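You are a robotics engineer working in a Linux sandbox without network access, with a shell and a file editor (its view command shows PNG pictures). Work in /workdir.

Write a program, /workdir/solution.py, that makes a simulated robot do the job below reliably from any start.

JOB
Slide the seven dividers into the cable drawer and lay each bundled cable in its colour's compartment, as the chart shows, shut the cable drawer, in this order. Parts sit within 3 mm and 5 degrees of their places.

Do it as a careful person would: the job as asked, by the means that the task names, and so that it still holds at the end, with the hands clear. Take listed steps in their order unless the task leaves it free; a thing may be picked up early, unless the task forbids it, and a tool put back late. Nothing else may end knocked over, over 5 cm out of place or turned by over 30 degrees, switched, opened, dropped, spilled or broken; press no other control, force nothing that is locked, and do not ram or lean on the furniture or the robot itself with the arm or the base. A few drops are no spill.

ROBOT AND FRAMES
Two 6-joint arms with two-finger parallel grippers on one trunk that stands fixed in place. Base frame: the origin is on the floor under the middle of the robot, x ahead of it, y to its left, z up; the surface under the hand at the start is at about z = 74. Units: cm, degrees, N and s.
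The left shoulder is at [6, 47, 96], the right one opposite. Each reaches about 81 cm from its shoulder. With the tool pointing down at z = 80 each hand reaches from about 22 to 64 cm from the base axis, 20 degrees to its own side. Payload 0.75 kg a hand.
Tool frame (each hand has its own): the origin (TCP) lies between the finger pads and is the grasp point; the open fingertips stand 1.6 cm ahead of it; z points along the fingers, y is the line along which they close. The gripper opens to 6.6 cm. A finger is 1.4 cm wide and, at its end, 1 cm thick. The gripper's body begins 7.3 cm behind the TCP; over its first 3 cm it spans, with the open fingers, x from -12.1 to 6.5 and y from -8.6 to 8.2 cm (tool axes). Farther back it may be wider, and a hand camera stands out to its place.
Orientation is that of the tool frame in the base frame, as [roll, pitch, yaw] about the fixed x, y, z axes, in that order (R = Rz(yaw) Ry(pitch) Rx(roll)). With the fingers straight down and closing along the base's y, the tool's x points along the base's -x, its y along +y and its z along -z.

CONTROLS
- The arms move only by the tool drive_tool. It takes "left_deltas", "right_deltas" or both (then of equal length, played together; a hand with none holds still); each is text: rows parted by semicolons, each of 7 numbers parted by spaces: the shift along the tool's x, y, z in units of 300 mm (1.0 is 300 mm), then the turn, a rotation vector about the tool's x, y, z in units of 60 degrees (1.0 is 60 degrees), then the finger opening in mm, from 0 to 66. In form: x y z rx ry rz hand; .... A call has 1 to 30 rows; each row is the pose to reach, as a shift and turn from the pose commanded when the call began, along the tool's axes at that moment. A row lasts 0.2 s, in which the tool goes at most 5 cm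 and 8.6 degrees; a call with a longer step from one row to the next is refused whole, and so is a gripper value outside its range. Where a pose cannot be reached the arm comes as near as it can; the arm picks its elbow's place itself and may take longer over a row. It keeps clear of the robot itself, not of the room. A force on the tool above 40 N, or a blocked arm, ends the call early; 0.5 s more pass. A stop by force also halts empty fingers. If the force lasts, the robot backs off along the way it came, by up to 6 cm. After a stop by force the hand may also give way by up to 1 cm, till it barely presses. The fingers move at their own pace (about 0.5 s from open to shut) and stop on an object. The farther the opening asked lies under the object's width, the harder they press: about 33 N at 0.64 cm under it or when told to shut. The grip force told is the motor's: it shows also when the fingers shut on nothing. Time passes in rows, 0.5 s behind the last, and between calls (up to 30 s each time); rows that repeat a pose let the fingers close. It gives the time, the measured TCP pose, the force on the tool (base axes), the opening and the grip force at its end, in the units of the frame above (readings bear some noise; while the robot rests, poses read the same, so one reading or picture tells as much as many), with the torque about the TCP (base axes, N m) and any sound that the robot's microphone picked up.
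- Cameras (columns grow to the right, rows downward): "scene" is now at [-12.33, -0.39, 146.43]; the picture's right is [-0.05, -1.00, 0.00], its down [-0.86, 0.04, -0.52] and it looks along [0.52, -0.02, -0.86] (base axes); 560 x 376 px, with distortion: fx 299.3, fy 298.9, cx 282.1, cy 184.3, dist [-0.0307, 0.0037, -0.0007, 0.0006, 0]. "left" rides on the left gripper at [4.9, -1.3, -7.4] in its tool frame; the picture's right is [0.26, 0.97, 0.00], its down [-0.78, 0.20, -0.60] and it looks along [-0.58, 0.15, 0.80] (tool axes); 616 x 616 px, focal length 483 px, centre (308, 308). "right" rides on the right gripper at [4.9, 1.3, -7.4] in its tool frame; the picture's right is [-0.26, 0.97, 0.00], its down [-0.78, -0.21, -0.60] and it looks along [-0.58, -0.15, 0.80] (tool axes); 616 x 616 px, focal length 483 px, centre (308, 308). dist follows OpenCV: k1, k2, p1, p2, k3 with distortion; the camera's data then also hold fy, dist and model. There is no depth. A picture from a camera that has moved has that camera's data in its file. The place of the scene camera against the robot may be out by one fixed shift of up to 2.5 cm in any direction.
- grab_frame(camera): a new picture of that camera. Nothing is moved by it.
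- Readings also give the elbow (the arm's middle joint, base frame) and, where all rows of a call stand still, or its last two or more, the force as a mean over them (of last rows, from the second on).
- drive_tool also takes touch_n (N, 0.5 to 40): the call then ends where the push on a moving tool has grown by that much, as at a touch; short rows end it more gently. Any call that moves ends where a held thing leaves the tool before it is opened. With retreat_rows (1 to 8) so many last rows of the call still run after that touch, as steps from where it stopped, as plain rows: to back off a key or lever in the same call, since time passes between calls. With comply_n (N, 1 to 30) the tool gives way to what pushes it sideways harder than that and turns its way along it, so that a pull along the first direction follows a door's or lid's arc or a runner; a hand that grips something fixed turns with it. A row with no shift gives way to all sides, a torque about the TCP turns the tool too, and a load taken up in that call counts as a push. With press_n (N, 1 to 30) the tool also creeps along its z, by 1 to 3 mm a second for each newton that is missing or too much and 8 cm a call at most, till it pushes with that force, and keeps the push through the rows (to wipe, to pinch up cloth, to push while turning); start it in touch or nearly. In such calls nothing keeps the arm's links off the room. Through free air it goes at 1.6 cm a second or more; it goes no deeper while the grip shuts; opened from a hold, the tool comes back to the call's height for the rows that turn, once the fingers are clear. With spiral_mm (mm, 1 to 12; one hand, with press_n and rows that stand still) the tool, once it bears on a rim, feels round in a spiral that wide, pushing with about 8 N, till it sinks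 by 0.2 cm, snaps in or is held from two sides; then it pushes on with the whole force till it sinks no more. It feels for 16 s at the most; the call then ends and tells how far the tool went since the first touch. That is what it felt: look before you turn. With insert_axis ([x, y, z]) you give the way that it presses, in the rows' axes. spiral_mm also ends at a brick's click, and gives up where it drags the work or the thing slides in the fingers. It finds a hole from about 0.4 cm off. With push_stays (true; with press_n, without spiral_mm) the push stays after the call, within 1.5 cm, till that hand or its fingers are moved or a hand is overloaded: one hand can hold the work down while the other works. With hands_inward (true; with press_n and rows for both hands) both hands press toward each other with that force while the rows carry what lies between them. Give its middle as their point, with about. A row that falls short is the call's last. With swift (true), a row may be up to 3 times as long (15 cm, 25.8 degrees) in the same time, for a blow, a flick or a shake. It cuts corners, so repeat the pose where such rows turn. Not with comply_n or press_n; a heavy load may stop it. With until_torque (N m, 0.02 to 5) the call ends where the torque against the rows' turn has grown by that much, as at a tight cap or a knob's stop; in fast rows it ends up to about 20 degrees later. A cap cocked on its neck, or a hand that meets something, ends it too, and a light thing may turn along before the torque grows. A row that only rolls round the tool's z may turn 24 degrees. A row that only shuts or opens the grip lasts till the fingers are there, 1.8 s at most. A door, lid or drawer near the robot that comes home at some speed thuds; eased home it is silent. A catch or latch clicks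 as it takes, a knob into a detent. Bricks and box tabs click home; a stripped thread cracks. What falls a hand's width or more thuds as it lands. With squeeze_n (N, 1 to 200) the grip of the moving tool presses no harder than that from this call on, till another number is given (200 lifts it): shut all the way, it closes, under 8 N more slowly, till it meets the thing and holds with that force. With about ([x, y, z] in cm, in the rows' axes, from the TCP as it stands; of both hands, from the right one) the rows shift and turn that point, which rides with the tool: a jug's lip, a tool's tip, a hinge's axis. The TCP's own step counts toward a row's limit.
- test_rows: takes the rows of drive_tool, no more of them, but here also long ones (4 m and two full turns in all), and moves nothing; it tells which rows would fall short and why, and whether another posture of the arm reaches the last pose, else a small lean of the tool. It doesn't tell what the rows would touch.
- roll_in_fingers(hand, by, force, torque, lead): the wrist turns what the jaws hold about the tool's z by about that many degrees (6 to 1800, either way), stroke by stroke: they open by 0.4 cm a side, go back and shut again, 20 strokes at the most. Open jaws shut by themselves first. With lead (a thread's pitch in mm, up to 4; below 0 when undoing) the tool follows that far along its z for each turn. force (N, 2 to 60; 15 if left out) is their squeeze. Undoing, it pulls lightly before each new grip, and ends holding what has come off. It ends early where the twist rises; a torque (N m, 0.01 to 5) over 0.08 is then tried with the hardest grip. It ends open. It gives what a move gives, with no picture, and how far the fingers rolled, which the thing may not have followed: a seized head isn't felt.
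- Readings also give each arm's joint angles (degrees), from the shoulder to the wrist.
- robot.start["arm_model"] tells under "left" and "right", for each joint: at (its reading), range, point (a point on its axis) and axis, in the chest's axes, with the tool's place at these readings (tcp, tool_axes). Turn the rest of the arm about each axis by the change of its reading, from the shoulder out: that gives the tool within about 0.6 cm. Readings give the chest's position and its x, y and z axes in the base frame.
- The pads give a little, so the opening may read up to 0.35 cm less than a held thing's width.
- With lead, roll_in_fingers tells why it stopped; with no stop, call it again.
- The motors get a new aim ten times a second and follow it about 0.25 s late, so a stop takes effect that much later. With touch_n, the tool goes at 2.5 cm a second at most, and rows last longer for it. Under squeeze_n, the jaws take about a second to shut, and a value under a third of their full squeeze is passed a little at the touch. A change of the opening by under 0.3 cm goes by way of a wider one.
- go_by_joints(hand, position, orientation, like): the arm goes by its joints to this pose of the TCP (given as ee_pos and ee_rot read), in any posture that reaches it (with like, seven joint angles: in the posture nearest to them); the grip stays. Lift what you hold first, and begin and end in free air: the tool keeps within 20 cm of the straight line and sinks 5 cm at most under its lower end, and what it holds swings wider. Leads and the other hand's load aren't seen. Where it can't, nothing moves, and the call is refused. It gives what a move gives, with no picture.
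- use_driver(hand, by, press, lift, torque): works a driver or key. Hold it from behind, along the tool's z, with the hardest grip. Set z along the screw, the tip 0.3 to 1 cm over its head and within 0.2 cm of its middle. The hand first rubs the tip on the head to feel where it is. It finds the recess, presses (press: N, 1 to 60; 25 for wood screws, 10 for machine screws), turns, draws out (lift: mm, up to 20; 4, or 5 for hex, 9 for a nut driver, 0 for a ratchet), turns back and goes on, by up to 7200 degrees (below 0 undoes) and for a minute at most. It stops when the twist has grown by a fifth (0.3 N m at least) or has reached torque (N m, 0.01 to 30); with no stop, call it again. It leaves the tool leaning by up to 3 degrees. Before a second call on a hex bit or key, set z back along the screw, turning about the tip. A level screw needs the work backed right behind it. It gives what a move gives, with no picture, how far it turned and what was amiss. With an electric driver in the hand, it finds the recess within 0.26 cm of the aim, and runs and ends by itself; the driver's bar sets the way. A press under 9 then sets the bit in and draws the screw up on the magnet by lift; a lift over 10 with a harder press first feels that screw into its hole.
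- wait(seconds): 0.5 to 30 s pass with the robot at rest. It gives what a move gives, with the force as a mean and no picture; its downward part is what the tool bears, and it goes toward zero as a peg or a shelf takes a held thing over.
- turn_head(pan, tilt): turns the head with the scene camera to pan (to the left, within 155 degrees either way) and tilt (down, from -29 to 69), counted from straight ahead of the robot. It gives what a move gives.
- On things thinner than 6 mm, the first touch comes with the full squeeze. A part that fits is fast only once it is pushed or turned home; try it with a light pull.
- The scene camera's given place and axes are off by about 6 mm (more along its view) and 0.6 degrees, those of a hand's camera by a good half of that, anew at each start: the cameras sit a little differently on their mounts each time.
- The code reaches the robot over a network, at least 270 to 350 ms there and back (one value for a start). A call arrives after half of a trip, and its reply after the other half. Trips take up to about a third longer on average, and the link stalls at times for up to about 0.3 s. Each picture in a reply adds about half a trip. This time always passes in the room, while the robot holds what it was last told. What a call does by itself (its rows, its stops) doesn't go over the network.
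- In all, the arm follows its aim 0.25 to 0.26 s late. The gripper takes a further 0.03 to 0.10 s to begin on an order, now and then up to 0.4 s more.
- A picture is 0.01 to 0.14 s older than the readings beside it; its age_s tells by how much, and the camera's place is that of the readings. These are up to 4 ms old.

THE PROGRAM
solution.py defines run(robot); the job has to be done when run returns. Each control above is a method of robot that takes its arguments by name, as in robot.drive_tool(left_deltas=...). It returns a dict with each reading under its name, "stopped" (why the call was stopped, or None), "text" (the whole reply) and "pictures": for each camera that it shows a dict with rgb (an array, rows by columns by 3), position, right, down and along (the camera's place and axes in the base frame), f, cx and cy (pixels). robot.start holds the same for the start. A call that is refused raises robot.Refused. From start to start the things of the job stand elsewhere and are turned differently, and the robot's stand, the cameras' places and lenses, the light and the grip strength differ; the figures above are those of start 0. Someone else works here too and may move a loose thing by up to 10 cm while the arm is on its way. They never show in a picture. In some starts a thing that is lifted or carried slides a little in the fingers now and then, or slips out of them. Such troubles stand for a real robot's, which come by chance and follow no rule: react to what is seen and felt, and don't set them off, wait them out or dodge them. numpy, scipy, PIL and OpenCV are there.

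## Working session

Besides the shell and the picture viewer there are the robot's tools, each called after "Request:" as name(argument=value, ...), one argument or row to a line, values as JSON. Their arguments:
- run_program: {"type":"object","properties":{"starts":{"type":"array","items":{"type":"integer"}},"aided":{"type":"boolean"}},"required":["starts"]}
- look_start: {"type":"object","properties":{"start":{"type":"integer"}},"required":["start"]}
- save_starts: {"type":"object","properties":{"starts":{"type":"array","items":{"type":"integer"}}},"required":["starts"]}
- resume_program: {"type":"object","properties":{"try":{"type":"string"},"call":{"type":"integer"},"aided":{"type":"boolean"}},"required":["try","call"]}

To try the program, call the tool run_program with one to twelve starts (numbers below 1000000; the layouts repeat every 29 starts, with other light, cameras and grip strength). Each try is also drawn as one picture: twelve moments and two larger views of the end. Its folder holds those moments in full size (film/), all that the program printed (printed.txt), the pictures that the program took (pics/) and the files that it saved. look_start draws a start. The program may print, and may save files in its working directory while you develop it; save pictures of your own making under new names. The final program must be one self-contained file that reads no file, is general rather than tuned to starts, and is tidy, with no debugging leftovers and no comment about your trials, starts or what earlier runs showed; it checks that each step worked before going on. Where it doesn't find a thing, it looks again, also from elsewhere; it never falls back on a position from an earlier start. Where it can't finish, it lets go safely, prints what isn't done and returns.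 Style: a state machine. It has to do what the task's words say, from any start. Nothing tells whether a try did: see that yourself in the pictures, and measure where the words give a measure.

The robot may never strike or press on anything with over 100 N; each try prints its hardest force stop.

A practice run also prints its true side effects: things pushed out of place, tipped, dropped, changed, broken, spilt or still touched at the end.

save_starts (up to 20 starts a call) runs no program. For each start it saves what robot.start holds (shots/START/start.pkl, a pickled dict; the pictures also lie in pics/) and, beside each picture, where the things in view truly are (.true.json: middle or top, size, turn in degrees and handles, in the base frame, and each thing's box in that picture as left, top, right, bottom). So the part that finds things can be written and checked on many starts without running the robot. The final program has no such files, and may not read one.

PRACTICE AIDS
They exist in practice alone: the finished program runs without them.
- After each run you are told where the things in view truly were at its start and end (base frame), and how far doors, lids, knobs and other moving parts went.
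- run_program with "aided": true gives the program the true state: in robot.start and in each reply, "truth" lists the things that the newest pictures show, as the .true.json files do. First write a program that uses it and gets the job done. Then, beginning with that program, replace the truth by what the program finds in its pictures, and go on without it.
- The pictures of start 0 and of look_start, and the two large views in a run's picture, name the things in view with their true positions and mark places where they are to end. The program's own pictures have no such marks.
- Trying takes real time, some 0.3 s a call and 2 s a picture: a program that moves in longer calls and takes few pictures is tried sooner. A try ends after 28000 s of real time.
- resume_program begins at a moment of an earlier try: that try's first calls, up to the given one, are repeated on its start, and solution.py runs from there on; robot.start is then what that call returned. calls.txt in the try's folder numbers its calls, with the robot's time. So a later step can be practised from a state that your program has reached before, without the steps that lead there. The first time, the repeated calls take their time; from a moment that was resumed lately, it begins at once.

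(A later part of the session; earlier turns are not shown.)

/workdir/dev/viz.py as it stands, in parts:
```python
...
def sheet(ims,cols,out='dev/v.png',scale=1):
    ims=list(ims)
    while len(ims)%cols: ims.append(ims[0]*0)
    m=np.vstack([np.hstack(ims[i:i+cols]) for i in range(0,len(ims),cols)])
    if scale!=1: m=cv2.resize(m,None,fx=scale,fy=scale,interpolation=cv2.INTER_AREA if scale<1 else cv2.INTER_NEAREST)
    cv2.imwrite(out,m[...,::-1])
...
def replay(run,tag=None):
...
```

```bash
cd /workdir && cat src/d_vision.py src/e_drawer.py src/f_divider.py
```

```text
# ------------------------------------------------------------------ pictures and model fitting

class Picture:
    """A picture without distortion.  `camera` is its pose; `free` is False where fingers hide the view."""

    def __init__(self, data):
        rgb = np.ascontiguousarray(data['rgb'])
        self.f, self.centre = float(data['f']), np.float32([data['cx'], data['cy']]) - 0.5
        if 'dist' in data:
            K = np.array([[self.f, 0, self.centre[0]], [0, data['fy'], self.centre[1]], [0, 0, 1]])
            square = np.array([[self.f, 0, self.centre[0]], [0, self.f, self.centre[1]], [0, 0, 1]])
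            rgb = cv2.undistort(rgb, K, np.array(data['dist'], float), None, square)
        self.rgb = cv2.GaussianBlur(rgb.astype(np.float32), (0, 0), 0.6)
        axes = np.array([data['right'], data['down'], data['along']]).T
        self.camera = pose(data['position'], Rotation.from_matrix(axes).as_matrix())
        self.free = np.ones(rgb.shape[:2], bool)

    def pixels(self, points):
        """Where points given in the camera's frame fall."""
        return self.centre + self.f * points[..., :2] / np.maximum(points[..., 2:], 0.1)

    def project(self, points):
        return self.pixels(apply(inverse(self.camera), points))

    def shows(self, pixels, margin=4):
        (rows, columns), u, v = self.free.shape, pixels[..., 0], pixels[..., 1]
        inside = (u > margin) & (u < columns - 1 - margin) & (v > margin) & (v < rows - 1 - margin)
        return inside & self.free[(v * inside).astype(int), (u * inside).astype(int)]

    def on_level(self, pixels, z):
        """The points at height z that these pixels look at."""
        rays = np.concatenate([(pixels - self.centre) / self.f, np.ones_like(pixels[..., :1])], -1)
        rays = rays @ self.camera[:3, :3].T
        return self.camera[:3, 3] + rays * (z - self.camera[2, 3]) / np.minimum(rays[..., 2:], -0.02)

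    def mask_fingers(self, mount, gap, sides=(-1, 1), margin=5):
        hidden = np.zeros(self.free.shape, np.uint8)
        for side in sides:
            outline = self.pixels(apply(inverse(mount), finger_points(FINGER, side, gap)))
            cv2.fillConvexPoly(hidden, cv2.convexHull(outline.astype(np.int32)), 1)
        self.free = cv2.dilate(hidden, np.ones((2 * margin + 1,) * 2, np.uint8)) == 0


def sample(image, pixels):
    pixels = np.asarray(pixels, np.float32)
    grid = pixels.reshape(len(pixels), -1, 2)
    values = cv2.remap(image, grid, None, cv2.INTER_LINEAR, borderMode=cv2.BORDER_REPLICATE)
    return values.reshape(pixels.shape[:-1] + image.shape[2:])


def edge_points(edges, spacing):
    """Points spread along the edges, the edges' directions there, and which edge each is on."""
    lengths = np.linalg.norm(edges[:, 1] - edges[:, 0], axis=1)
    counts = np.maximum(3, lengths / spacing).astype(int)
    which = np.repeat(np.arange(len(edges)), counts)
    part = np.concatenate([np.arange(1, n + 1) / (n + 1) for n in counts])[:, None]
    start, span = edges[which, 0], edges[which, 1] - edges[which, 0]
    return start + part * span, span / lengths[which, None], which


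def unhidden(eye, points, solids):
    if not len(solids):
        return np.ones(len(points), bool)
    solids, rays = np.array(solids), (points - eye)[:, None] + 1e-9
    a, b = (solids[:, 0] + 0.02 - eye) / rays, (solids[:, 1] - 0.02 - eye) / rays
    enter, leave = np.minimum(a, b).max(2), np.maximum(a, b).min(2)
    return ~((enter < leave) & (enter < 1) & (leave > 0)).any(1)


def edge_strength(picture, pixels, along, radius):
    """Colour contrast across each point's edge, at offsets of up to `radius` pixels."""
    normals = along[:, ::-1] * [1, -1]
    offsets = np.arange(-radius - 1, radius + 1.01, 0.25)
    line = pixels[:, None] + offsets[:, None] * normals[:, None]
    values = sum(sample(picture.rgb, line + k * along[:, None]) for k in (-3, -1.5, 0, 1.5, 3)) / 5
    values /= values.mean(1, keepdims=True) + 15
    return np.linalg.norm(values[:, 4:] - values[:, :-4], axis=2), offsets[2:-2], normals


def find_edges(picture, pixels, along, radius):
    """The strongest edge near each point: its pixel, the normal, and whether there is one."""
    strength, offsets, normals = edge_strength(picture, pixels, along, radius)
    peaks = np.zeros_like(strength)
    inner = strength[:, 2:-2]
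    peaks[:, 2:-2] = inner * (inner >= strength[:, 1:-3]) * (inner >= strength[:, 3:-1])
    best = np.clip((peaks / (1 + (offsets / radius) ** 2)).argmax(1), 2, len(offsets) - 3)
    before, at, after = (strength[np.arange(len(best)), best + k] for k in (-2, 0, 2))
    shift = offsets[best] + np.clip(0.25 * (before - after) / (before - 2 * at + after - 1e-6), -0.3, 0.3)
    return pixels + shift[:, None] * normals, normals, peaks[np.arange(len(best)), best] > 0.035


def adjust(picture, T, points, pixels, normals, prior, weight, noise):
    """Move T (thing to camera) so that the points fall on the pixels, as measured along the normals."""
    for _ in range(5):
        seen = apply(T, points)
        errors = ((picture.pixels(seen) - pixels) * normals).sum(1)
        slope = np.c_[normals, -(normals * seen[:, :2]).sum(1) / seen[:, 2]] * picture.f / seen[:, 2:] @ T[:3, :3]
        J = np.c_[slope, np.radians(np.cross(points, slope))]
        trust = J.T / (noise ** 2 + errors ** 2)
        information = trust @ J + weight
        T = T @ from_vector(-np.linalg.solve(information, trust @ errors + weight @ to_vector(inverse(prior) @ T)))
    return T, errors, information


class Fit:
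    """A thing's pose in the camera's frame, refined until its edges lie on those of the picture."""

    def __init__(self, picture, T, edges, solids, spread, radii, prior=None, spacing=0.4):
        prior = T if prior is None else prior
        weight = np.diag(1 / np.square(spread)) if np.ndim(spread) == 1 else np.linalg.inv(spread)
        points, directions, which = edge_points(edges, spacing)
        self.T, self.count, self.share, self.covariance = T, 0, 0.0, np.linalg.inv(weight)
        for radius in radii:
            pixels = picture.pixels(apply(self.T, points))
            use = picture.shows(pixels) & (apply(self.T, points)[:, 2] > 2)
            use[use] = unhidden(inverse(self.T)[:3, 3], points[use], solids)
            if use.sum() < 8:
                return
            along = picture.pixels(apply(self.T, points[use] + 0.01 * directions[use])) - pixels[use]
            along /= np.linalg.norm(along, axis=1, keepdims=True) + 1e-12
            found, normals, ok = find_edges(picture, pixels[use], along, radius)
            self.T, errors, information = adjust(picture, self.T, points[use][ok], found[ok], normals[ok],
                                                 prior, weight, max(0.5, radius / 4))
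            self.count = int((np.abs(errors) < 0.8).sum())
            self.share, self.covariance = self.count / use.sum(), np.linalg.inv(information)
            self.detail = (points[use][ok], found[ok], normals[ok], which[use][ok], errors)


def fit_mount(pictures, mount, gap):
    """The camera's pose on the hand, corrected by where the open fingers stand dark in all the pictures."""
    shadow = copy.copy(pictures[0])
    shadow.rgb = np.minimum(np.max([p.rgb.max(2) for p in pictures], axis=0), 130)[..., None].repeat(3, 2)
    shadow.free = np.ones_like(shadow.free)
    edges = np.concatenate([finger_points(FINGER_OUTLINE, side, gap) for side in (-1, 1)])
    fit = Fit(shadow, inverse(mount), edges, [], [0.5, 0.5, 0.3, 0.3, 0.3, 0.3], (45, 20, 8, 3, 2), spacing=0.08)
    return inverse(fit.T) if fit.share > 0.5 else None


# ------------------------------------------------------------------ seeing the drawer

LABEL_COLOURS = np.array([[1, 1, 1], [.65, .66, .7], [.17, .17, .18], [.45, .68, .98], [.4, .75, .5],
                          [.95, .85, .35], [.95, .62, .78], [.78, .15, .15]])


def find_labels(picture):
    """The white-rimmed labels that show whole: (corners, colour's name)."""
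    pale = (picture.rgb[..., 2] > 0.55 * picture.rgb[..., 0] + 2) & (picture.rgb.max(2) > 60)
    outlines, _ = cv2.findContours(pale.astype(np.uint8), cv2.RETR_LIST, cv2.CHAIN_APPROX_NONE)
    labels = []
    for outline in outlines:
        area = -cv2.contourArea(outline, True)
        if not 200 < area < 14000:
            continue
        hull = cv2.convexHull(outline)
        quad = cv2.approxPolyDP(hull, 0.035 * cv2.arcLength(hull, True), True)
        if len(quad) != 4 or abs(cv2.contourArea(quad) / area - 1) > 0.15:
            continue
        quad = quad[:, 0].astype(float)
        middle = quad.mean(0)
        if quad.min() < 2 or quad.max() > len(picture.rgb) - 3:
            continue
        inside = np.median(sample(picture.rgb, middle + 0.4 * (quad - middle)), axis=0)
        rim = np.median(sample(picture.rgb, middle + 0.9 * ((quad + np.roll(quad, 1, 0)) / 2 - middle)), axis=0)
        misfit = np.linalg.norm(LABEL_COLOURS - inside / (rim + 1), axis=1)
        if misfit.min() < 0.3:
            labels.append((quad, COLOURS[misfit.argmin()]))
    return labels


def pose_from_labels(picture, guess, order):
    """The drawer's pose in the camera's frame from its labels' corners, starting from a rough guess."""
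    matches = []
    for quad, colour in find_labels(picture):
        corners = label_corners(order.index(colour))
        expected = picture.pixels(apply(guess, corners))
        quad = min((np.roll(q, k, 0) for q in (quad, quad[::-1]) for k in range(4)),
                   key=lambda q: np.abs(q - q.mean(0) - expected + expected.mean(0)).sum())
        size = np.linalg.norm(np.ptp(expected, axis=0))
        if np.abs(quad - quad.mean(0) - expected + expected.mean(0)).max() < 0.2 * size:
            matches.append((corners, quad, (quad - expected).mean(0), size))
    groups = [[m for m in matches if np.linalg.norm(m[2] - seed[2]) < 0.6 * seed[3]] for seed in matches]
    group = max(groups, key=len, default=[])
    if not group:
        return None
    points, pixels = (np.repeat(np.concatenate([m[k] for m in group]), 2, axis=0) for k in (0, 1))
    normals, T = np.tile(np.eye(2), (len(points) // 2, 1)), guess
    for noise in (40, 6, 2):
        T = adjust(picture, T, points, pixels, normals, guess, np.diag([0.01] * 3 + [0.1] * 3), noise)[0]
    return T


def fit_drawer(picture, guess, order, filled=()):
    """Fit of the drawer in a hand's picture, or None; `filled` lists the grooves that hold a divider."""
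    edges, solids = drawer_shape()
    solids += divider_solids(filled)
    spread = [5, 5, 5, 4, 4, 4]
    start = pose_from_labels(picture, guess, order)
    if start is None:
        return None
    rims = np.array([(c[k - 1], c[k]) for c in map(label_corners, range(len(order))) for k in range(4)])
    labels = Fit(picture, start, rims, solids, spread, (6, 3, 2), guess)
    row = pose([LABEL_X, 0, LABEL_Z])
    tilts = [labels.T @ row @ pose(rotation=turn('y', tilt)) @ inverse(row) for tilt in (0, -2, 2, -4, 4)]
    fit = max((Fit(picture, T, edges, solids, spread, (5, 3, 2), guess) for T in tilts), key=lambda f: f.count)
    return fit if labels.share > 0.55 and labels.count >= 30 and fit.share > 0.45 else None


# ------------------------------------------------------------------ seeing dividers

BEVEL = 0.06


def divider_edges(eye):
    """The edges of a divider that show from this place in its frame: its outline, then the creases."""
    facing = np.where(np.abs(eye) > DIVIDER / 2, np.sign(eye), 0)
    half = DIVIDER / 2 - [BEVEL, 0, BEVEL]
    outline, creases = [], []
    for along, a, b in ((0, 1, 2), (2, 0, 1), (1, 0, 2)):
        for sign_a in (-1, 1):
            for sign_b in (-1, 1):
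                ends = np.zeros((2, 3))
                ends[:, along], ends[:, a], ends[:, b] = (-half[along], half[along]), sign_a * half[a], sign_b * half[b]
                faces = int(facing[a] == sign_a) + int(facing[b] == sign_b)
                if faces:
                    (outline if faces == 1 else creases).append(ends)
    return np.array(outline), np.array(creases).reshape(-1, 2, 3)


def outline_scores(picture, poses, edges, spacing=0.5, reach=2.0):
    """For each pose (thing to camera), the mean contrast across those parts of the edges that show."""
    points, directions, _ = edge_points(edges, spacing)
    points, ahead = points.astype(np.float32), (points + 0.05 * directions).astype(np.float32)
    shades = np.log(picture.rgb + 15)
    scores = []
    for batch in np.array_split(poses.astype(np.float32), 1 + len(poses) // 1500):
        rotations, origins = batch[:, :3, :3].transpose(0, 2, 1), batch[:, None, :3, 3]
        pixels = picture.pixels(points @ rotations + origins)
        along = picture.pixels(ahead @ rotations + origins) - pixels
        across = along[..., ::-1] * np.float32([reach, -reach]) / (np.hypot(along[..., :1], along[..., 1:]) + 1e-9)
        contrast = np.abs(sample(shades, pixels + across) - sample(shades, pixels - across)) @ np.ones(3, np.float32)
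        shown = picture.shows(pixels)
        scores.append((np.minimum(2 * contrast, 1) * shown).sum(1) / np.maximum(shown.sum(1), 0.3 * len(points)))
    return np.concatenate(scores)


def pose_grid(*ranges):
    """All small motions whose shifts and turns are drawn from these six lists."""
    v = np.stack(np.meshgrid(*ranges, indexing='ij'), -1).reshape(-1, 6).astype(float)
    grid = np.tile(np.eye(4), (len(v), 1, 1))
    grid[:, :3, :3], grid[:, :3, 3] = Rotation.from_rotvec(v[:, 3:], degrees=True).as_matrix(), v[:, :3]
    return grid


def span(limit, step):
    return np.arange(-round(limit / step), round(limit / step) + 1) * step


def fit_divider(picture, guess, grid, spread, about=np.eye(4), solids=()):
    """A divider's pose in the world, and the fit, searched on a grid of motions of the frame `about` on it."""
    T = inverse(picture.camera) @ guess @ about
    outline, creases = (apply(inverse(about), edges) for edges in divider_edges(apply(inverse(guess), picture.camera[:3, 3])))
    edges, poses = np.concatenate([outline, creases]), T @ grid
    seeds = poses[np.argsort(-outline_scores(picture, poses, edges, reach=4))[:8]]
    fits = [Fit(picture, seed, outline, solids, spread, (6, 3, 2), T, spacing=0.08) for seed in seeds]
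    scores = outline_scores(picture, np.array([fit.T for fit in fits]), edges, spacing=0.08, reach=2.5)
    fit = fits[np.argmax(scores * [fit.share for fit in fits])]
    return picture.camera @ fit.T @ inverse(about), fit
```

```bash
cd /workdir && cat src/g_arm.py src/h_dividers.py
```

```text
# ------------------------------------------------------------------ the arms

OPEN, SHUT = 6.6, 0.0
TCP = pose([0, 0, -TCP_TO_TIP])
TIP_OFFSET = pose([0.4, 0, -0.1])
NOTHING = np.zeros((0, 3))
STRETCHED = 27


class Setback(Exception):
    """A step did not work as meant; the state machine decides what to do about it."""


class Arm:
    """One arm.  Its poses are in the world frame, once it has been calibrated against the drawer."""

    def __init__(self, robot, side, room):
        self.robot, self.side, self.room, self.sign = robot, side, room, 1 if side == 'left' else -1
        self.take(robot.start)
        first = robot.start.get('pictures', {}).get(side) or robot.grab_frame(camera=side)['pictures'][side]
        self.read_mount = inverse(forward(side, self.joints)) @ Picture(first).camera
        self.mount = inverse(TIP_OFFSET) @ self.read_mount
        self.offsets, self.shift = np.zeros(6), np.zeros(3)
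        self.aim = forward(side, self.joints)
        self.sense, self.bias = np.zeros(6), np.zeros((2, 6))
        self.opening, self.load, self.held = OPEN, NOTHING, None
        self.random = np.random.default_rng(0)

    def take(self, reply):
        """Note the readings of a reply."""
        self.gap = reply[f'{self.side}_finger_gap']
        self.force = np.array(reply[f'{self.side}_force'])
        self.joints = np.delete(reply[f'{self.side}_joint angles'], 2) * JOINT_SIGNS[self.side]
        rotation = Rotation.from_euler('xyz', reply[f'{self.side}_ee_rot'], degrees=True).as_matrix()
        self.read = pose(reply[f'{self.side}_ee_pos'], rotation) @ inverse(TCP)
        self.refine_joints(self.read)

    def refine_joints(self, read):
        finer = nearest_posture(self.side, read, self.joints)
        if finer is not None and np.abs(finer - self.joints).max() < 2:
            self.joints = finer

    def pose_at(self, q):
        return shifted(forward(self.side, q + self.offsets), self.shift) @ TIP_OFFSET

    @property
    def pose(self):
        return self.pose_at(self.joints)

    def postures(self, T):
        found = postures(self.side, shifted(T @ inverse(TIP_OFFSET), -self.shift))
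        return [q - self.offsets for q in found if in_range(q - self.offsets)]

    def look(self, fingers=(-1, 1)):
        picture = Picture(self.robot.grab_frame(camera=self.side)['pictures'][self.side])
        self.refine_joints(picture.camera @ inverse(self.read_mount))
        picture.joints, picture.camera = self.joints, self.pose @ self.mount
        picture.mask_fingers(self.mount, self.gap, fingers)
        return picture

    def calibrate(self, sightings):
        """Fit the joints' zero errors and the shoulder's place to (joint angles, true camera pose) pairs."""
        def misfit(x):
            self.offsets, self.shift = x[:6], x[6:]
            errors = [to_vector(inverse(self.pose_at(q)) @ camera @ inverse(self.mount)) for q, camera in sightings]
            return np.r_[(errors / np.repeat([0.15, 0.3], 3)).ravel(), x / [0.7, 0.7, 0.7, 3, 3, 3, 2, 2, 1]]

        misfit(least_squares(misfit, np.zeros(9), loss='soft_l1').x)

    # Planning

    def next_posture(self, T, q):
        """The posture next to q for this pose; with the wrist nearly straight, one that comes close to it."""
        exact = min(self.postures(T), key=lambda other: np.abs(other - q).sum(), default=None)
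        if exact is not None and np.abs(exact - q).max() < 15:
            return exact
        if abs(q[4]) > 25:
            return None

        def misfit(other):
            return np.r_[to_vector(inverse(T) @ self.pose_at(other)) * np.repeat([10, 1], 3), 0.1 * (other - q)]

        near = least_squares(misfit, q, method='lm', xtol=1e-4).x
        return near if in_range(near) and np.abs(misfit(near)[:6]).max() < 3 else None

    def line(self, start, goals, step=2.0):
        """Postures along straight lines through the goals, or None if the arm cannot follow them."""
        path, T = [start], self.pose_at(start)
        for goal in goals:
            v = to_vector(inverse(T) @ goal)
            count = int(np.ceil(max(np.linalg.norm(v[:3]) / step, np.linalg.norm(v[3:]) / 5, 0.1)))
            for k in range(1, count + 1):
                path.append(self.next_posture(blend(T, goal, k / count), path[-1]))
                if path[-1] is None:
                    return None
            T = goal
        return path[1:]

    def sweep(self, corners):
        """Postures along straight lines in joint space, near enough to each other to be rows of a call."""
        path = [corners[0]]
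        for start, end in zip(corners, corners[1:]):
            count = 1 + int(np.abs(end - start).max() / 7)
            while True:
                leg = np.linspace(start, end, count + 1)
                poses = [forward(self.side, q) @ TCP for q in leg]
                steps = np.array([to_vector(inverse(A) @ B) for A, B in zip(poses, poses[1:])]).reshape(-1, 2, 3)
                excess = (np.linalg.norm(steps, axis=2) / [3.6, 6.8]).max()
                if excess <= 1:
                    break
                count = 1 + int(count * excess)
            path += list(leg[1:])
        return path[1:]

    def clearance(self, path, gap=None, load=None, ignore=()):
        """For each posture, the room that is left around the arm, the hand and what it carries."""
        hand = np.concatenate([hand_points(self.gap if gap is None else gap), self.load if load is None else load])
        joints = np.array([elbow_and_wrist(self.side, q) for q in path])
        forearm = joints[:, :1] + np.linspace(0, 1, 8)[:, None] * (joints[:, 1:] - joints[:, :1])
        return np.minimum(self.room.clearance(np.array([apply(self.pose_at(q), hand) for q in path]), ignore),
                          self.room.clearance(forearm, ignore) - LINK_RADIUS)

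    def posture_for(self, goals, margin=0.0, **shape):
        """The handiest posture at the first goal from which the arm gets through the others, or None."""
        for q in sorted(self.postures(goals[0]), key=lambda q: abs(q[3]) + 0.3 * abs(q[5])):
            path = self.line(q, goals)
            if path and min(p[2] for p in path) > STRETCHED and self.clearance(path, **shape).min() > margin:
                return q
        return None

    def viewpoint(self, target, angles, distance=24.0):
        """A posture, at the first (yaw, lean) that is free, with the target in sight clear of the fingers."""
        for yaw, lean in angles:
            R = attitude(yaw, lean)
            q = self.posture_for([pose(target - R @ apply(self.mount, np.array([0, -0.25, 1]) * distance), R)], 2.0, gap=OPEN)
            if q is not None:
                return q
        return None

    def raised(self, q, height):
        """The posture whose wrist stands higher by this much, with the wrist's joints as they are."""
        lifted = self.postures(shifted(self.pose_at(q), [0, 0, height]))
        return np.r_[lifted[0][:3], q[3:]] if lifted else q + [0, -height, 0, 0, 0, 0]

    def detours(self, start, goal, tries):
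        yield []
        for height in (4, 8, 14):
            yield from ([self.raised((start + goal) / 2, height)], [self.raised(start, height), self.raised(goal, height)])
        for spread in np.linspace(0.3, 1.5, tries):
            middle = (start + goal) / 2 + [0, -8, 0, 0, 0, 0] + self.random.normal(0, [15, 15, 15, 25, 25, 25]) * spread
            middle = np.clip(middle, JOINT_LOW + 1, JOINT_HIGH - 1)
            yield [self.raised(start, 4), middle, self.raised(goal, 4)] if self.random.random() < 0.5 else [middle]

    def route(self, goal):
        """A path to this posture that keeps a margin, which narrows towards its ends."""
        ends = self.clearance([self.joints, goal])
        for margin, tries in ((3.0, 20), (1.5, 60), (0.7, 150)):
            for vias in self.detours(self.joints, goal, tries):
                path = self.sweep([self.joints, *vias, goal])
                growth = 0.1 * margin * (np.arange(len(path)) - 1)
                needed = np.minimum(margin, np.minimum(ends[0] + growth, ends[1] + growth[::-1]))
                if all(map(in_range, vias)) and (self.clearance(path) > needed).all():
                    return path
        raise Setback(f'the {self.side} arm finds no free way')

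    # Moving

    def lag(self, q, sense):
        """How far gravity and friction leave each joint from its aim when it moves in this sense."""
        upper = UPPER_ARM * np.sin(np.radians(q[1] + ELBOW_OFFSET)) / 30
        weight = forward(self.side, q) @ [0, 0, -13, 1]
        fore = (weight[:3] - SHOULDERS[self.side]) @ turn('z', q[0])[:, 0] / 30 - upper
        load = 0.78 * upper + 0.57 * fore
        wrist = [forward(self.side, q)[2, 2] - forward(self.side, q + np.eye(6)[j])[2, 2] for j in (3, 4)]
        sag = np.array([0, load, 0.37, 31 * wrist[0], 33 * wrist[1], 0])
        friction = np.array([0.15, 0.36 + 0.38 * abs(load), 0.36, 0.1, 0.13, 0.07])
        return sag - sense * friction + self.bias[(sense > 0).astype(int), range(6)]

    def drive(self, aims, opening=None, **options):
        """Send the aims as rows.  Returns whether they ran to their end."""
        self.opening = self.opening if opening is None else opening
        aims = subdivided([self.aim] + aims)
        for first in range(0, len(aims), 30):
            batch = aims[first:first + 30]
            rows = [to_vector(inverse(self.aim @ TCP) @ T @ TCP) / np.repeat([30, 60], 3) for T in batch]
            text = ';'.join(' '.join(f'{x:.6f}' for x in row) + f' {10 * self.opening:.1f}' for row in rows)
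            reply = self.robot.drive_tool(**{f'{self.side}_deltas': text}, **options)
            self.take(reply)
            self.aim = batch[-1]
            if reply['stopped'] or 'out of reach' in reply['text']:
                self.aim = self.read
                return False
        return True

    def follow(self, path, opening=None, touching=False, **options):
        """Drive through the postures, allowing for the joints' lag."""
        aims, turning = [], self.joints
        start = self.joints  #dbg
        for q in path:
            moving = np.abs(q - turning) > [0.05, 0.1, 0.1, 0.15, 0.15, 0.15]
            self.sense, turning = np.where(moving, np.sign(q - turning), self.sense), np.where(moving, q, turning)
            aims.append(forward(self.side, q - self.lag(q, self.sense)))
        finished = self.drive(aims + aims[-1:], opening, **options)
        dump('follow', self.side, np.array(path), start, self.joints, self.sense, self.bias.copy(), touching, finished, np.array([q - self.lag(q, self.sense) for q in path[-1:]]))  #dbg
        if finished and not touching:
            error = np.clip(self.joints - path[-1], -0.6, 0.6)
            self.bias[(self.sense > 0).astype(int), range(6)] += error * [0.6, 0.6, 0.6, 0.25, 0.25, 0.25]
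        return finished

    def move(self, *goals, step=2.0, **options):
        """Go in straight lines through the goals.  Returns whether the move ran to its end."""
        path = self.line(self.joints, goals, step)
        if path is None:
            raise Setback(f'the {self.side} arm cannot get there')
        return self.follow(path, **options)

    def settle(self, goal, within=0.2, tries=3):
        """Correct until the fingertips are within this distance of the goal."""
        for _ in range(tries):
            if np.linalg.norm(self.pose[:3, 3] - goal[:3, 3]) > within:
                self.move(goal)

    def travel(self, q, opening=None):
        """Go through free air to this posture."""
        if q is None:
            raise Setback(f'the {self.side} arm cannot get there')
        for _ in range(3):
            finished = self.follow(self.route(q) + [q], opening)
            if self.dropped():
                raise Setback(f'the {self.side} hand lost what it carried')
            if finished and (np.abs(self.joints - q) < [5, 5, 5, 30, 8, 30]).all():
                return
            log('   travel off', self.joints, q)  #dbg
        raise Setback(f'the {self.side} arm was held up on its way')

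    def dropped(self):
        return len(self.load) > 0 and self.gap < 0.1

    def grip(self, opening, **options):
        self.drive([self.aim] * 3, opening, **options)


def subdivided(poses):
    """The poses after the first, with more put in wherever a step is too long for one row."""
    rows = []
    for A, B in zip(poses, poses[1:]):
        step = to_vector(inverse(A @ TCP) @ B @ TCP)
        count = 1 + int(max(np.linalg.norm(step[:3]) / 4.8, np.linalg.norm(step[3:]) / 8.3))
        rows += [blend(A, B, k / count) for k in range(1, count + 1)]
    return rows


# ------------------------------------------------------------------ handling dividers

def divider_grip(from_end, lean, depth):
    """A hand's pose on a divider: over its top edge, leaning back over its near end."""
    return pose([from_end - DIVIDER[0] / 2, 0, DIVIDER[2] / 2 - depth], attitude(0, lean))


FITTING_GRIPS = (divider_grip(5.0, 40, 1.2), divider_grip(4.7, 45, 0.85), divider_grip(5.6, 36, 1.2))
GIVING_GRIPS = (divider_grip(3.3, 48, 1.2), divider_grip(4.4, 52, 1.2))
DIVIDER_BOX = np.array([-DIVIDER / 2, DIVIDER / 2])
DIVIDER_FEET = np.array([[-1, 0, -1], [1, 0, -1]]) * DIVIDER / 2
STAND_OFF = pose([0, 0, -2.3])
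END_FOR_END = pose(rotation=turn('z', 180))

WIDE_SEARCH = pose_grid(span(1.6, 0.4), span(1.8, 0.3), span(0.9, 0.3), [0], [0], span(4, 2))
CLOSE_SEARCH = pose_grid([0], span(0.7, 0.05), span(0.2, 0.2), span(2, 2), [0], span(2, 1))
HELD_SEARCH = pose_grid(span(0.5, 0.1), [0], span(0.5, 0.1), span(1.5, 0.75), span(6, 1.5), [0])
SLIPPED_SEARCH = pose_grid(span(1.6, 0.2), [0], span(1.6, 0.2), span(1.5, 1.5), span(26, 2), [0])


def in_groove(groove, x=0.0, z=0.0):
    """A divider's pose in the drawer's frame, with its far end a trifle low."""
    return pose([x, groove_y(groove), z + DIVIDER[2] / 2], turn('y', 0.6))


def fitting_posture(arm, drawer, groove, held):
    """The posture above a groove from which the arm can lower a divider, held so, into it; or None."""
    goals = [drawer @ in_groove(groove, x, z) @ inverse(held) for x, z in ((-1.2, 7.2), (0.2, 6.1), (0, 0))]
    return arm.posture_for(goals, -0.1, gap=DIVIDER[1], load=NOTHING, ignore=('dividers',))


def taking_posture(arm, divider, grip):
    """The posture from which the arm can look at a divider, take it with this grip and lift it; or None."""
    goals = [divider @ grip @ STAND_OFF, divider @ grip, shifted(divider @ grip, [0, 0, 5])]
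    return arm.posture_for(goals, gap=1.8, load=NOTHING, ignore=('rack', 'given'))


def holds_divider(arm):
    return 0.1 < arm.gap < 0.7


def side_view(arm, divider, side):
    """A posture from which the hand's camera sees a divider's face; `side` is +1 for its +y face."""
    facing = heading(divider[:3, 0]) - 11 * arm.sign
    angles = [(facing - side * swing, lean) for lean in (30, 20, 10) for swing in (35, 25, 50, 65)]
    return arm.viewpoint(apply(divider, [-1, 0, 0]), angles)


def sight_divider(arm, guess, search, spread):
    divider, fit = fit_divider(arm.look(), guess, search, spread)
    log('  take', arm.robot.n, to_vector(inverse(guess) @ divider), fit.count, round(fit.share, 2), 'true', true_offset(arm, divider))  #dbg
    if fit.count < 100 or fit.share < 0.5:
        raise Setback('no divider is where it was expected')
    return divider


def take_divider(arm, divider, grip):
    """Line up on a divider that has been seen from the side, and close on it."""
    arm.travel(taking_posture(arm, divider, grip), 1.8)
    divider = sight_divider(arm, divider, CLOSE_SEARCH, [0.05, 1, 0.1, 1, 0.2, 1.5])
    arm.move(divider @ grip @ STAND_OFF, divider @ grip, step=0.6)
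    arm.settle(divider @ grip, 0.2, 2)
    log('   hand', to_vector(inverse(divider @ grip) @ arm.pose))  #dbg
    arm.grip(SHUT)
    if not holds_divider(arm):
        raise Setback('the fingers missed the divider')
    in_plane = to_vector(grip @ inverse(arm.pose) @ divider) * [1, 0, 1, 0, 1, 0]
    arm.held = inverse(grip) @ from_vector(in_plane)


def see_held_divider(arm, picture, held):
    """Where the divider now sits in the hand, as the picture shows it."""
    if not holds_divider(arm):
        raise Setback('the divider has left the fingers')
    picture.mask_fingers(arm.mount, arm.gap, (-arm.sign,))
    for search in (HELD_SEARCH, SLIPPED_SEARCH):
        divider, fit = fit_divider(picture, arm.pose @ held, search, [1, 0.05, 1, 1.5, 3, 0.4], inverse(held))
        log('     held', to_vector(inverse(held) @ inverse(arm.pose) @ divider), fit.count, round(fit.share, 2))  #dbg
        if fit.count > 80 and fit.share > 0.6:
            return inverse(arm.pose) @ divider
    raise Setback('the divider cannot be made out in the fingers')


class Insertion:
    """Steers a held divider into its groove by sight."""

    def __init__(self, arm, drawer, groove, order, filled):
        self.arm, self.drawer, self.groove, self.order, self.filled = arm, drawer, groove, order, filled
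        self.nudge = 0.0

    def goal(self, x, y, z):
        return self.drawer @ shifted(in_groove(self.groove, x, z), [self.nudge * (x > 0), y, 0]) @ inverse(self.arm.held)

    def sight(self, drawer_too=True):
        """Look afresh.  Returns the divider's near and far foot, measured from the middle of the groove."""
        arm, picture = self.arm, self.arm.look()
        fit = drawer_too and fit_drawer(picture, inverse(picture.camera) @ self.drawer, self.order, self.filled)
        if fit:
            self.drawer = picture.camera @ fit.T
        arm.held = see_held_divider(arm, picture, arm.held)
        feet = apply(inverse(self.drawer) @ arm.pose @ arm.held, DIVIDER_FEET) - [0, groove_y(self.groove), 0]
        log('    sight', arm.robot.n, feet[0], feet[1], fit and fit.count, 'true', true_divider(arm, self.groove), 'F', arm.force)  #dbg
        return feet

    def run(self):
        """Pass the front panel's top, line up, and go down with the near end drawn against the panel."""
        arm, stage, sidesteps = self.arm, 'high', [0, 0.12, -0.12, 0.22, -0.22]
        for _ in range(24):
            before = arm.held
            feet = self.sight(drawer_too=stage != 'entering')
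            pivoted = to_vector(inverse(before) @ arm.held)[4]
            aside = np.abs(feet[:, 1] - sidesteps[0]).max()
            if stage == 'entering' and feet[:, 2].max() < 3.1:
                arm.move(self.goal(-0.1, 0, -0.15), step=0.4, touching=True)
                return
            if stage == 'entering':
                stage, sidesteps = 'low', sidesteps[1:] + sidesteps[:1]
            elif stage == 'low' and feet[0, 2] > PANEL_TOP - 0.1 and pivoted > 1.5:
                stage, self.nudge = 'high', min(self.nudge + 0.2, 0.6)
            elif stage == 'low' and aside < 0.13 and feet[:, 2].max() < PANEL_TOP - 0.15:
                stage = 'entering'
            elif stage == 'high' and -7.42 < feet[0, 0] - self.nudge < -6.9 and aside < 0.4 and feet[0, 2] < 7.2:
                stage = 'low'
            if stage == 'entering':
                arm.move(self.goal(-0.25, sidesteps[0], 4.4), self.goal(-0.25, sidesteps[0], 2.4), step=0.25, touching=True)
            else:
                arm.move(self.goal(0.15, sidesteps[0], 6.1 if stage == 'high' else 4.6), step=0.5)
        raise Setback('the divider does not enter its groove')


def seat_of(picture, drawer, groove, filled):
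    """How high the near and the far foot of the divider in this groove stand; None if none shows there."""
    seat = pose([0, groove_y(groove), DIVIDER[2] / 2])
    solids = [solid - seat[:3, 3] for solid in drawer_shape()[1] + divider_solids(set(filled) - {groove})]
    search = pose_grid([0], span(0.1, 0.1), np.arange(-0.2, 2.5, 0.1), [0], span(4, 0.8), [0])
    divider, fit = fit_divider(picture, drawer @ seat, search, [0.1, 0.05, 2, 0.5, 4, 0.2], solids=solids)
    feet = apply(inverse(drawer) @ divider, DIVIDER_FEET)
    log('    seat', groove, feet[0], feet[1], fit.count, round(fit.share, 2))  #dbg
    return feet[:, 2] if fit.count > 80 and fit.share > 0.5 else None
```

```bash
cd /workdir && cat dev/spy.py dev/x_ins.py dev/x_data2.py dev/viz.py dev/lay.py dev/t_cal.py dev/t1.py dev/mk.sh; ls runs runs/017_start30
```

```text
import pickle, time
np.set_printoptions(precision=2,suppress=True,linewidth=190)
OUT=open('log.txt','w'); LOG=[]
def log(*a): print(*a,file=OUT,flush=True)
class Spy:
    def __init__(s,r): s.r=r; s.start=r.start; s.Refused=r.Refused; s.truth=r.start.get('truth'); s.n=0; s.t=0; s.grabs=0
    def __getattr__(s,k):
        def f(**kw):
            o=getattr(s.r,k)(**kw); s.n+=1; s.t=o.get('time',s.t)
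            if k=='grab_frame': s.truth=o.get('truth'); s.pic=o['pictures'][kw['camera']]; s.pic['index']=s.grabs; s.pic['truth']=s.truth; s.grabs+=1
            elif o.get('stopped') or 'reach' in o['text'] or 'ound' in o['text']: log('   !!',s.n,k,o['text'][o['text'].find('head pan'):][25:400].replace('\n',' '))
            return o
        return f
def things(t,name): return [x for x in (t if isinstance(t,list) else t['things']) if x['name']==name]
def eul(T): return Rotation.from_matrix(T[:3,:3]).as_euler('xyz',degrees=True)
def true_divider(arm,k):
    r=arm.robot
    if not r.truth: return None
    p=np.array([r.D0[0]+1.8,r.D0[1]+groove_y(k),FLOOR_Z+2]); c=things(r.truth,'divider')
    if not c: return None
    t=min(c,key=lambda x:np.linalg.norm(x['centre']-p)); return np.r_[t['centre']-p,t['yaw']%180-90,t['foot_top_z'][1]-t['foot_top_z'][0]-4]
DUMP=open('dump.pkl','wb')
class Ref:
    pass
def slim(x):
    if isinstance(x,Picture): return ('PIC',dict({k:v for k,v in x.__dict__.items() if k not in('rgb','free')},free=np.packbits(x.free),shape=x.free.shape))
    if isinstance(x,np.ndarray) and x.ndim==3 and len(x)>200: return ('GRID',next((k for k,v in globals().items() if v is x),None))
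    return x
def dump(tag,*a,**k): pickle.dump((tag,[slim(x) for x in a],{n:slim(x) for n,x in k.items()}),DUMP); DUMP.flush()
def dumped(name):
    f=globals()[name]
    def g(*a,**k): dump(name,*a,**k); return f(*a,**k)
    globals()[name]=g
for n_ in ('fit_divider','fit_drawer','fit_cable'):
    if n_ in globals(): dumped(n_)
_init=Picture.__init__
def _init2(s,d): _init(s,d); s.index=d.get('index'); s.truth=d.get('truth')
Picture.__init__=_init2
def true_offset(arm,G):
    c=things(arm.robot.truth or [],'divider')
    if not c: return None
    t=min(c,key=lambda x:np.linalg.norm(x['centre']-G[:3,3])); return np.r_[apply(inverse(G),t['centre']),wrap(t['yaw']+90-heading(G[:3,0]),180)]
def nearest_view(arm,position,yaw,lean):
    for k in range(20):
        T=pose(np.array(position)+k*np.array([-.5,arm.sign*1.,0]),attitude(yaw,lean)); q=arm.posture_for([T],2)
        if q is not None: return q
def run(robot):
    robot=Spy(robot); robot.D0=Dc=things(robot.truth,'cable drawer')[0]['centre']; D=pose([Dc[0]+1.8,Dc[1],FLOOR_Z])
    rack=sorted(things(robot.truth,'divider'),key=lambda t:-t['centre'][1])
    room=Room(); room.put('drawer',D,drawer_shape()[1]+[HANDLE,CABINET,CHART])
    room.put('rack',pose(rack[3]['centre'],turn('z',rack[3]['yaw']+90)),[box(-7.5,7.5,-11,11,-3,2)])
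    for i,t in enumerate(things(robot.truth,'bundled cable')): room.put('c%d'%i,pose(t['centre'],turn('z',t['yaw'])),[box(-5.1,5.1,-1.5,1.5,-1.2,1.2)])
    L,R=Arm(robot,'left',room),Arm(robot,'right',room)
    park=lambda a: a.travel(a.posture_for([pose([24,45*a.sign,104],attitude())]))
    park(R)
    for a in (L,R):
        P=[]; s=a.sign
        for d,yaw,lean in (([-16,18*s,16],0,10),([-14,26*s,14],-45*s,15),([-10,3*s,12],0,30)):
            a.travel(nearest_view(a,D[:3,3]+d,yaw,lean)); P.append(a.look())
        a.mount=fit_mount(P,a.mount,a.gap); S=[]
        for p in P:
            p.mask_fingers(a.mount,a.gap); f=fit_drawer(p,inverse(a.pose_at(p.joints)@a.mount)@D,COLOURS)
            if f: S.append((p.joints,D@inverse(f.T)))
        a.calibrate(S); log('cal',len(S),a.offsets,a.shift,a.mount[:3,3],np.abs([to_vector(inverse(a.pose_at(q)@a.mount)@c) for q,c in S]).max(0))
        if a is L: park(L)
    filled=[]; plans={}
    for k in range(7):
        plans[k]=next(((a,g) for a in (R,L) for g in FITTING_GRIPS if fitting_posture(a,D,k,inverse(g)) is not None),None)
    log({k:(v[0].side,[i for i,g in enumerate(FITTING_GRIPS) if g is v[1]]) for k,v in plans.items() if v})
    for t in rack:
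        G=pose(t['centre'],turn('z',t['yaw']+90))
        opts=[(k,g) for k in range(7) if k not in filled for g in ([plans[k][1]] if plans[k][0] is R else GIVING_GRIPS)]
        k,g=next((k,g) for k,g in opts if taking_posture(R,G,g) is not None); a,grip=plans[k]
        log('divider',t['centre'],'to',k,a.side,robot.n,robot.t)
        R.travel(side_view(R,G,1),OPEN); G=sight_divider(R,G,WIDE_SEARCH,[2,2,1,1.5,1,4]); take_divider(R,G,g); R.move(shifted(R.pose,[0,0,2.5]),shifted(R.pose,[0,0,5.5]),step=1.2)
        R.load=apply(R.held,box_points(DIVIDER_BOX,2))
        if a is L:
            H=pose([35,0,85],turn('z',90)); R.travel(R.posture_for([H@inverse(R.held)])); R.held=see_held_divider(R,R.look(),R.held); R.move(H@inverse(R.held))
            room.put('giver',R.pose,HAND_BODY); G=R.pose@R.held@END_FOR_END; room.put('given',G,[DIVIDER_BOX])
            L.travel(side_view(L,G,-1),OPEN); G=sight_divider(L,G,WIDE_SEARCH,[2,2,2,3,3,3]); take_divider(L,G,grip)
            R.grip(2.5); R.load=NOTHING; R.move(R.pose@pose([0,0,-4]),R.pose@pose([0,0,-4])@pose([-1,0,-4])); L.load=apply(L.held,box_points(DIVIDER_BOX,2))
            room.remove('giver'); room.remove('given'); room.put('taker',L.pose,HAND_BODY); R.travel(R.posture_for([pose([32,-36,92],attitude(15,45))])); room.remove('taker')
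        a.travel(fitting_posture(a,D,k,a.held)); ins=Insertion(a,D,k,COLOURS,filled); ins.run()
        a.grip(2.0); a.load=NOTHING; a.move(a.pose@pose([0,0,-1.5]),shifted(a.pose,[-2,0,5])); filled.append(k); room.put('dividers',D,divider_solids(filled))
        a.travel(nearest_view(a,D[:3,3]+[-7,groove_y(k)+a.sign*(7 if abs(groove_y(k)+a.sign*7)<22 else 5),11],0,20),OPEN); p=a.look(); f=fit_drawer(p,inverse(p.camera)@D,COLOURS,filled)
        log('  end',robot.n,f and f.count,f and seat_of(p,p.camera@f.T,k,filled),true_divider(a,k))
        if a is L: park(L)
def run(robot):
    robot=Spy(robot); robot.D0=Dc=things(robot.truth,'cable drawer')[0]['centre']; D=pose([Dc[0]+1.8,Dc[1],FLOOR_Z])
    room=Room(); room.put('drawer',D,drawer_shape()[1]+[HANDLE,CABINET,CHART]); room.put('all',np.eye(4),[box(20,70,-70,70,0,79)])
    L,R=Arm(robot,'left',room),Arm(robot,'right',room)
    park=lambda a: a.travel(a.posture_for([pose([22,45*a.sign,104],attitude())]))
    park(R); park(L); robot.turn_head(pan=0,tilt=50); dump('scene',Picture(robot.grab_frame(camera='scene')['pictures']['scene'])); T0=robot.truth
    rack=sorted(things(T0,'divider'),key=lambda t:-t['centre'][1])
    for a in (L,R):
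        P=[]; s=a.sign
        for d,angles,dist in (([0,18*s,2],[(y*s,l) for l in (12,20,30) for y in (-10,-25,-40)],28),([2,14*s,2],[(y*s,l) for l in (22,30,40) for y in (-55,-45)],28),([2,6*s,2],[(y*s,l) for y in (0,-12,-24,-36,-48) for l in (30,40)],24)):
            a.travel(a.viewpoint(D[:3,3]+d,angles,dist)); P.append(a.look())
        a.mount=fit_mount(P,a.mount,a.gap); S=[]
        for p in P:
            p.mask_fingers(a.mount,a.gap); f=fit_drawer(p,inverse(a.pose_at(p.joints)@a.mount)@D,COLOURS)
            if f: S.append((p.joints,D@inverse(f.T)))
        a.calibrate(S); log('cal',len(S),a.offsets,a.shift,a.mount[:3,3],np.abs([to_vector(inverse(a.pose_at(q)@a.mount)@c) for q,c in S]).max(0))
        for i,t in enumerate(things(T0,'bundled cable')):
            if t['centre'][1]*s>0:
                y=wrap(t['yaw']+45*s,180)-45*s
                q=a.viewpoint(np.array(t['centre']),[(y+d,l) for d in (0,20,-20,180,40,-40) for l in (10,0,20)],22)
                if q is not None: a.travel(q); dump('cable',a.look(),i,t,D)
        if a is R:
            G=pose(rack[0]['centre'],turn('z',rack[0]['yaw']+90)); a.travel(side_view(a,G,1))
            try: sight_divider(a,G,WIDE_SEARCH,[2,2,.4,.7,.5,4])
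            except Setback as e: log(e)
        park(a)
from base import *
def draw(p,T,edges,solids=(),o=None,col=(0,255,0),gain=None):
    if o is None:
        o=p.rgb*(gain or min(2.5,200/np.percentile(p.rgb,90))); o[~p.free]=o[~p.free]*.8+[0,0,50]; o=np.clip(o,0,255).astype(np.uint8)
    P,_,_=edge_points(edges,.25); c=apply(T,P); P=P[(c[:,2]>2)&unhidden(inverse(T)[:3,3],P,solids)]; uv=p.pixels(apply(T,P)); uv=uv[p.shows(uv,1)]
    for u,v in uv.round().astype(int): o[v,u]=col
    return o
def sheet(ims,cols,out='dev/v.png',scale=1):
    ims=list(ims)
    while len(ims)%cols: ims.append(ims[0]*0)
    m=np.vstack([np.hstack(ims[i:i+cols]) for i in range(0,len(ims),cols)])
    if scale!=1: m=cv2.resize(m,None,fx=scale,fy=scale,interpolation=cv2.INTER_AREA if scale<1 else cv2.INTER_NEAREST)
    cv2.imwrite(out,m[...,::-1])
def hand_read(last,side): return pose(last[side+'_ee_pos'],turn('xyz',last[side+'_ee_rot']))@pose([0,0,1.6])
def q_read(last,side): return np.array(last[side+'_joint angles'])[[0,1,3,4,5,6]]*JOINT_SIGNS[side]
np.set_printoptions(precision=2,suppress=True,linewidth=170)
import pickle, glob, json, base
from PIL import Image
def load_pic(png):
    d=json.load(open(png[:-4]+'.json')); d['rgb']=np.array(Image.open(png).convert('RGB')); return Picture(d)
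def replay(run,tag=None):
    files=sorted((f for f in glob.glob(f'/workdir/runs/{run}/pics/*.png') if '/000_' not in f),key=lambda f:int(f.split('/')[-1].split('_')[0])); f=open(f'/workdir/runs/{run}/dump.pkl','rb')
    def fat(x):
        if isinstance(x,tuple) and len(x)==2 and isinstance(x[0],str):
            if x[0]=='GRID': return getattr(base,x[1]) if x[1] else None
            if x[0]=='PIC':
                d=dict(x[1]); p=load_pic(files[d['index']]); sh=d.pop('shape'); d['free']=np.unpackbits(d['free'])[:sh[0]*sh[1]].reshape(sh).astype(bool); p.__dict__.update(d); p.file=files[d['index']]; return p
        return x
    while True:
        try: t,a,k=pickle.load(f)
        except EOFError: return
        if tag is None or t==tag: yield t,[fat(x) for x in a],{n:fat(x) for n,x in k.items()}
from viz import *
import json
def truth(s):
    th={}
    for cam in ('scene','left','right'):
        for t in json.load(open(f'/workdir/shots/{s}/pics/000_{cam}.true.json'))['things']: th[(t['name'],tuple(t['centre']))]=t
    return list(th.values())
def things(t,name): return [x for x in t if x['name']==name]
if __name__=='__main__':
  for s in range(29):
    t=truth(s); d=things(t,'cable drawer')[0]['centre']; r=sorted(things(t,'divider'),key=lambda t:-t['centre'][1])
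    print(s,'D',d[:2],'n',len(r),'rack',r[0]['centre'][:2],r[-1]['centre'][:2],round(r[0]['yaw']+90),'cables',len(things(t,'bundled cable')))
import sys,pickle,time; sys.path.insert(0,'dev')
from viz import *
from scipy.optimize import least_squares
F=pickle.load(open('dev/fits.pkl','rb'))
def model(x,side,q):
    # x: 6 joint offsets, 3 base shift, 2 base tilt, sag shoulder, sag elbow, 3 wrist rot, 6 gain
    H=forward(side,q); w=H[:3,3]-14*H[:3,2]-SHOULDERS[side]; reach=np.hypot(w[0],w[1]); el=UPPER_ARM*np.sin(np.radians(q[1]+ELBOW_OFFSET))
    d=x[:6]+[0,x[11]*(reach-50)/25,x[12]*(reach-el-30)/25,0,0,0]+x[16:22]*(q-np.array([45,35,80,-35,55,60])*JOINT_SIGNS[side])/50
    S=pose(SHOULDERS[side])
    return S@from_vector(np.r_[x[6:9],x[9:11],0])@inverse(S)@forward(side,q+d)@from_vector(np.r_[0,0,0,x[13:16]])
for name,sig in (('offs',[3]*6+[1]*3+[1e-3]*2+[1e-3]*2+[1e-3]*3+[1e-3]*6),('offs+sag',[3]*6+[1]*3+[1e-3]*2+[2]*2+[1e-3]*3+[1e-3]*6),('offs+tilt',[3]*6+[1]*3+[3]*2+[1e-3]*2+[1]*3+[1e-3]*6),('all',[3]*6+[1]*3+[2]*2+[2]*2+[1]*3+[1]*6)):
  print(name)
  for s in(0,3,9,12):
    for side in('right','left'):
        fs=[f for f in F if f['s']==s and f['side']==side]
        def res(x,raw=False):
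            out=[]
            for f in fs:
                Ht=f['D']@inverse(f['T'])@inverse(f['M']); Hp=model(x,side,f['q'])
                out.append(np.r_[Ht[:3,3]-Hp[:3,3],Rotation.from_matrix(Ht[:3,:3]@Hp[:3,:3].T).as_rotvec(degrees=True)])
            return np.array(out) if raw else np.r_[(np.array(out)/[.1,.1,.1,.3,.3,.3]).ravel(),x/sig]
        r=least_squares(res,np.zeros(22),loss='soft_l1',x_scale=np.array(sig)); print(s,side[0],r.x[np.array(sig)>.01].round(1),'rms',np.sqrt((res(r.x,True)**2).mean(0)))
from viz import *
ims=[]
for run in ('017_start68','017_start73'):
  for t,a,k in replay(run,'fit_divider'):
    p=a[0]; G,f=fit_divider(*a,**k); T=inverse(p.camera)@G; o,c=divider_edges(inverse(T)[:3,3]); print(p.joints)
    im=draw(p,T,o,gain=1.2); T0=inverse(p.camera)@a[1]; im=draw(p,T0,o,o=im,col=(255,0,255)); ims.append(im[30:300,150:430])
    f0=Fit(p,T0,o,[],a[3],(6,3,2),spacing=.08); print(to_vector(inverse(T0)@f0.T),f0.count,f0.share,f.count,f.share,outline_scores(p,np.array([T,T0,f0.T]),np.concatenate([o,c]),.08,2.5))
sheet(ims,2,'/workdir/dev/v.png',3)
#!/bin/sh
cd /workdir && cat src/*.py > dev/base.py
runs:
002_start1
004_start0
005_start0
006_start0
007_start0
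007_start12
007_start3
007_start9
008_start29
008_start30
008_start31
009_start0
010_start3
011_start0
012_start3
013_start0
014_start0
015_start17
015_start3
016_start17
017_start30
017_start33
017_start42
017_start46
017_start68
017_start73

runs/017_start30:
calls.txt
dump.pkl
film
film.png
log.txt
pics
printed.txt
solution.py
```

View /workdir/start0/pics/000_scene.png

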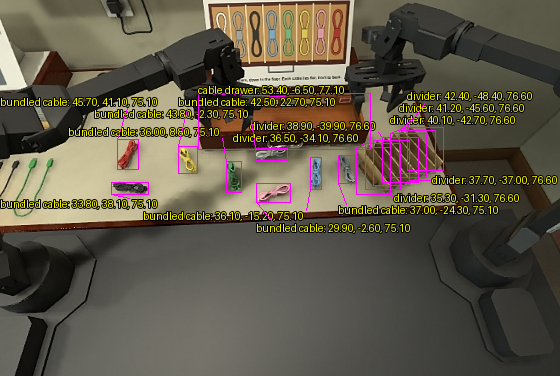

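```bash
cd /workdir && cat > dev/t_sc0.py <<'E'
import sys; sys.path.insert(0,'/workdir/dev')
from viz import *
ims=[]
for s in (30,33,42,46,68,73):
    for t,a,k in replay(f'017_start{s}','scene'):
        p=a[0]; ims.append(np.clip(p.rgb,0,255).astype(np.uint8)[20:290]); print(s,p.camera[:3,3],p.f,p.camera[:3,2])
sheet(ims,2,'/workdir/dev/v.png',1.7)
E
python3 dev/t_sc0.py
```

```text
30 [-11.02   0.02 147.84] 312.3 [ 0.64  0.   -0.77]
33 [-11.01   0.   147.86] 277.7 [ 0.64  0.   -0.77]
42 [-11.    -0.01 147.87] 302.8 [ 0.64 -0.   -0.77]
46 [-11.01   0.01 147.85] 242.5 [ 0.64  0.   -0.77]
68 [-11.01   0.01 147.87] 286.7 [ 0.64  0.   -0.77]
73 [-11.02   0.01 147.84] 293.7 [ 0.64  0.   -0.77]
```

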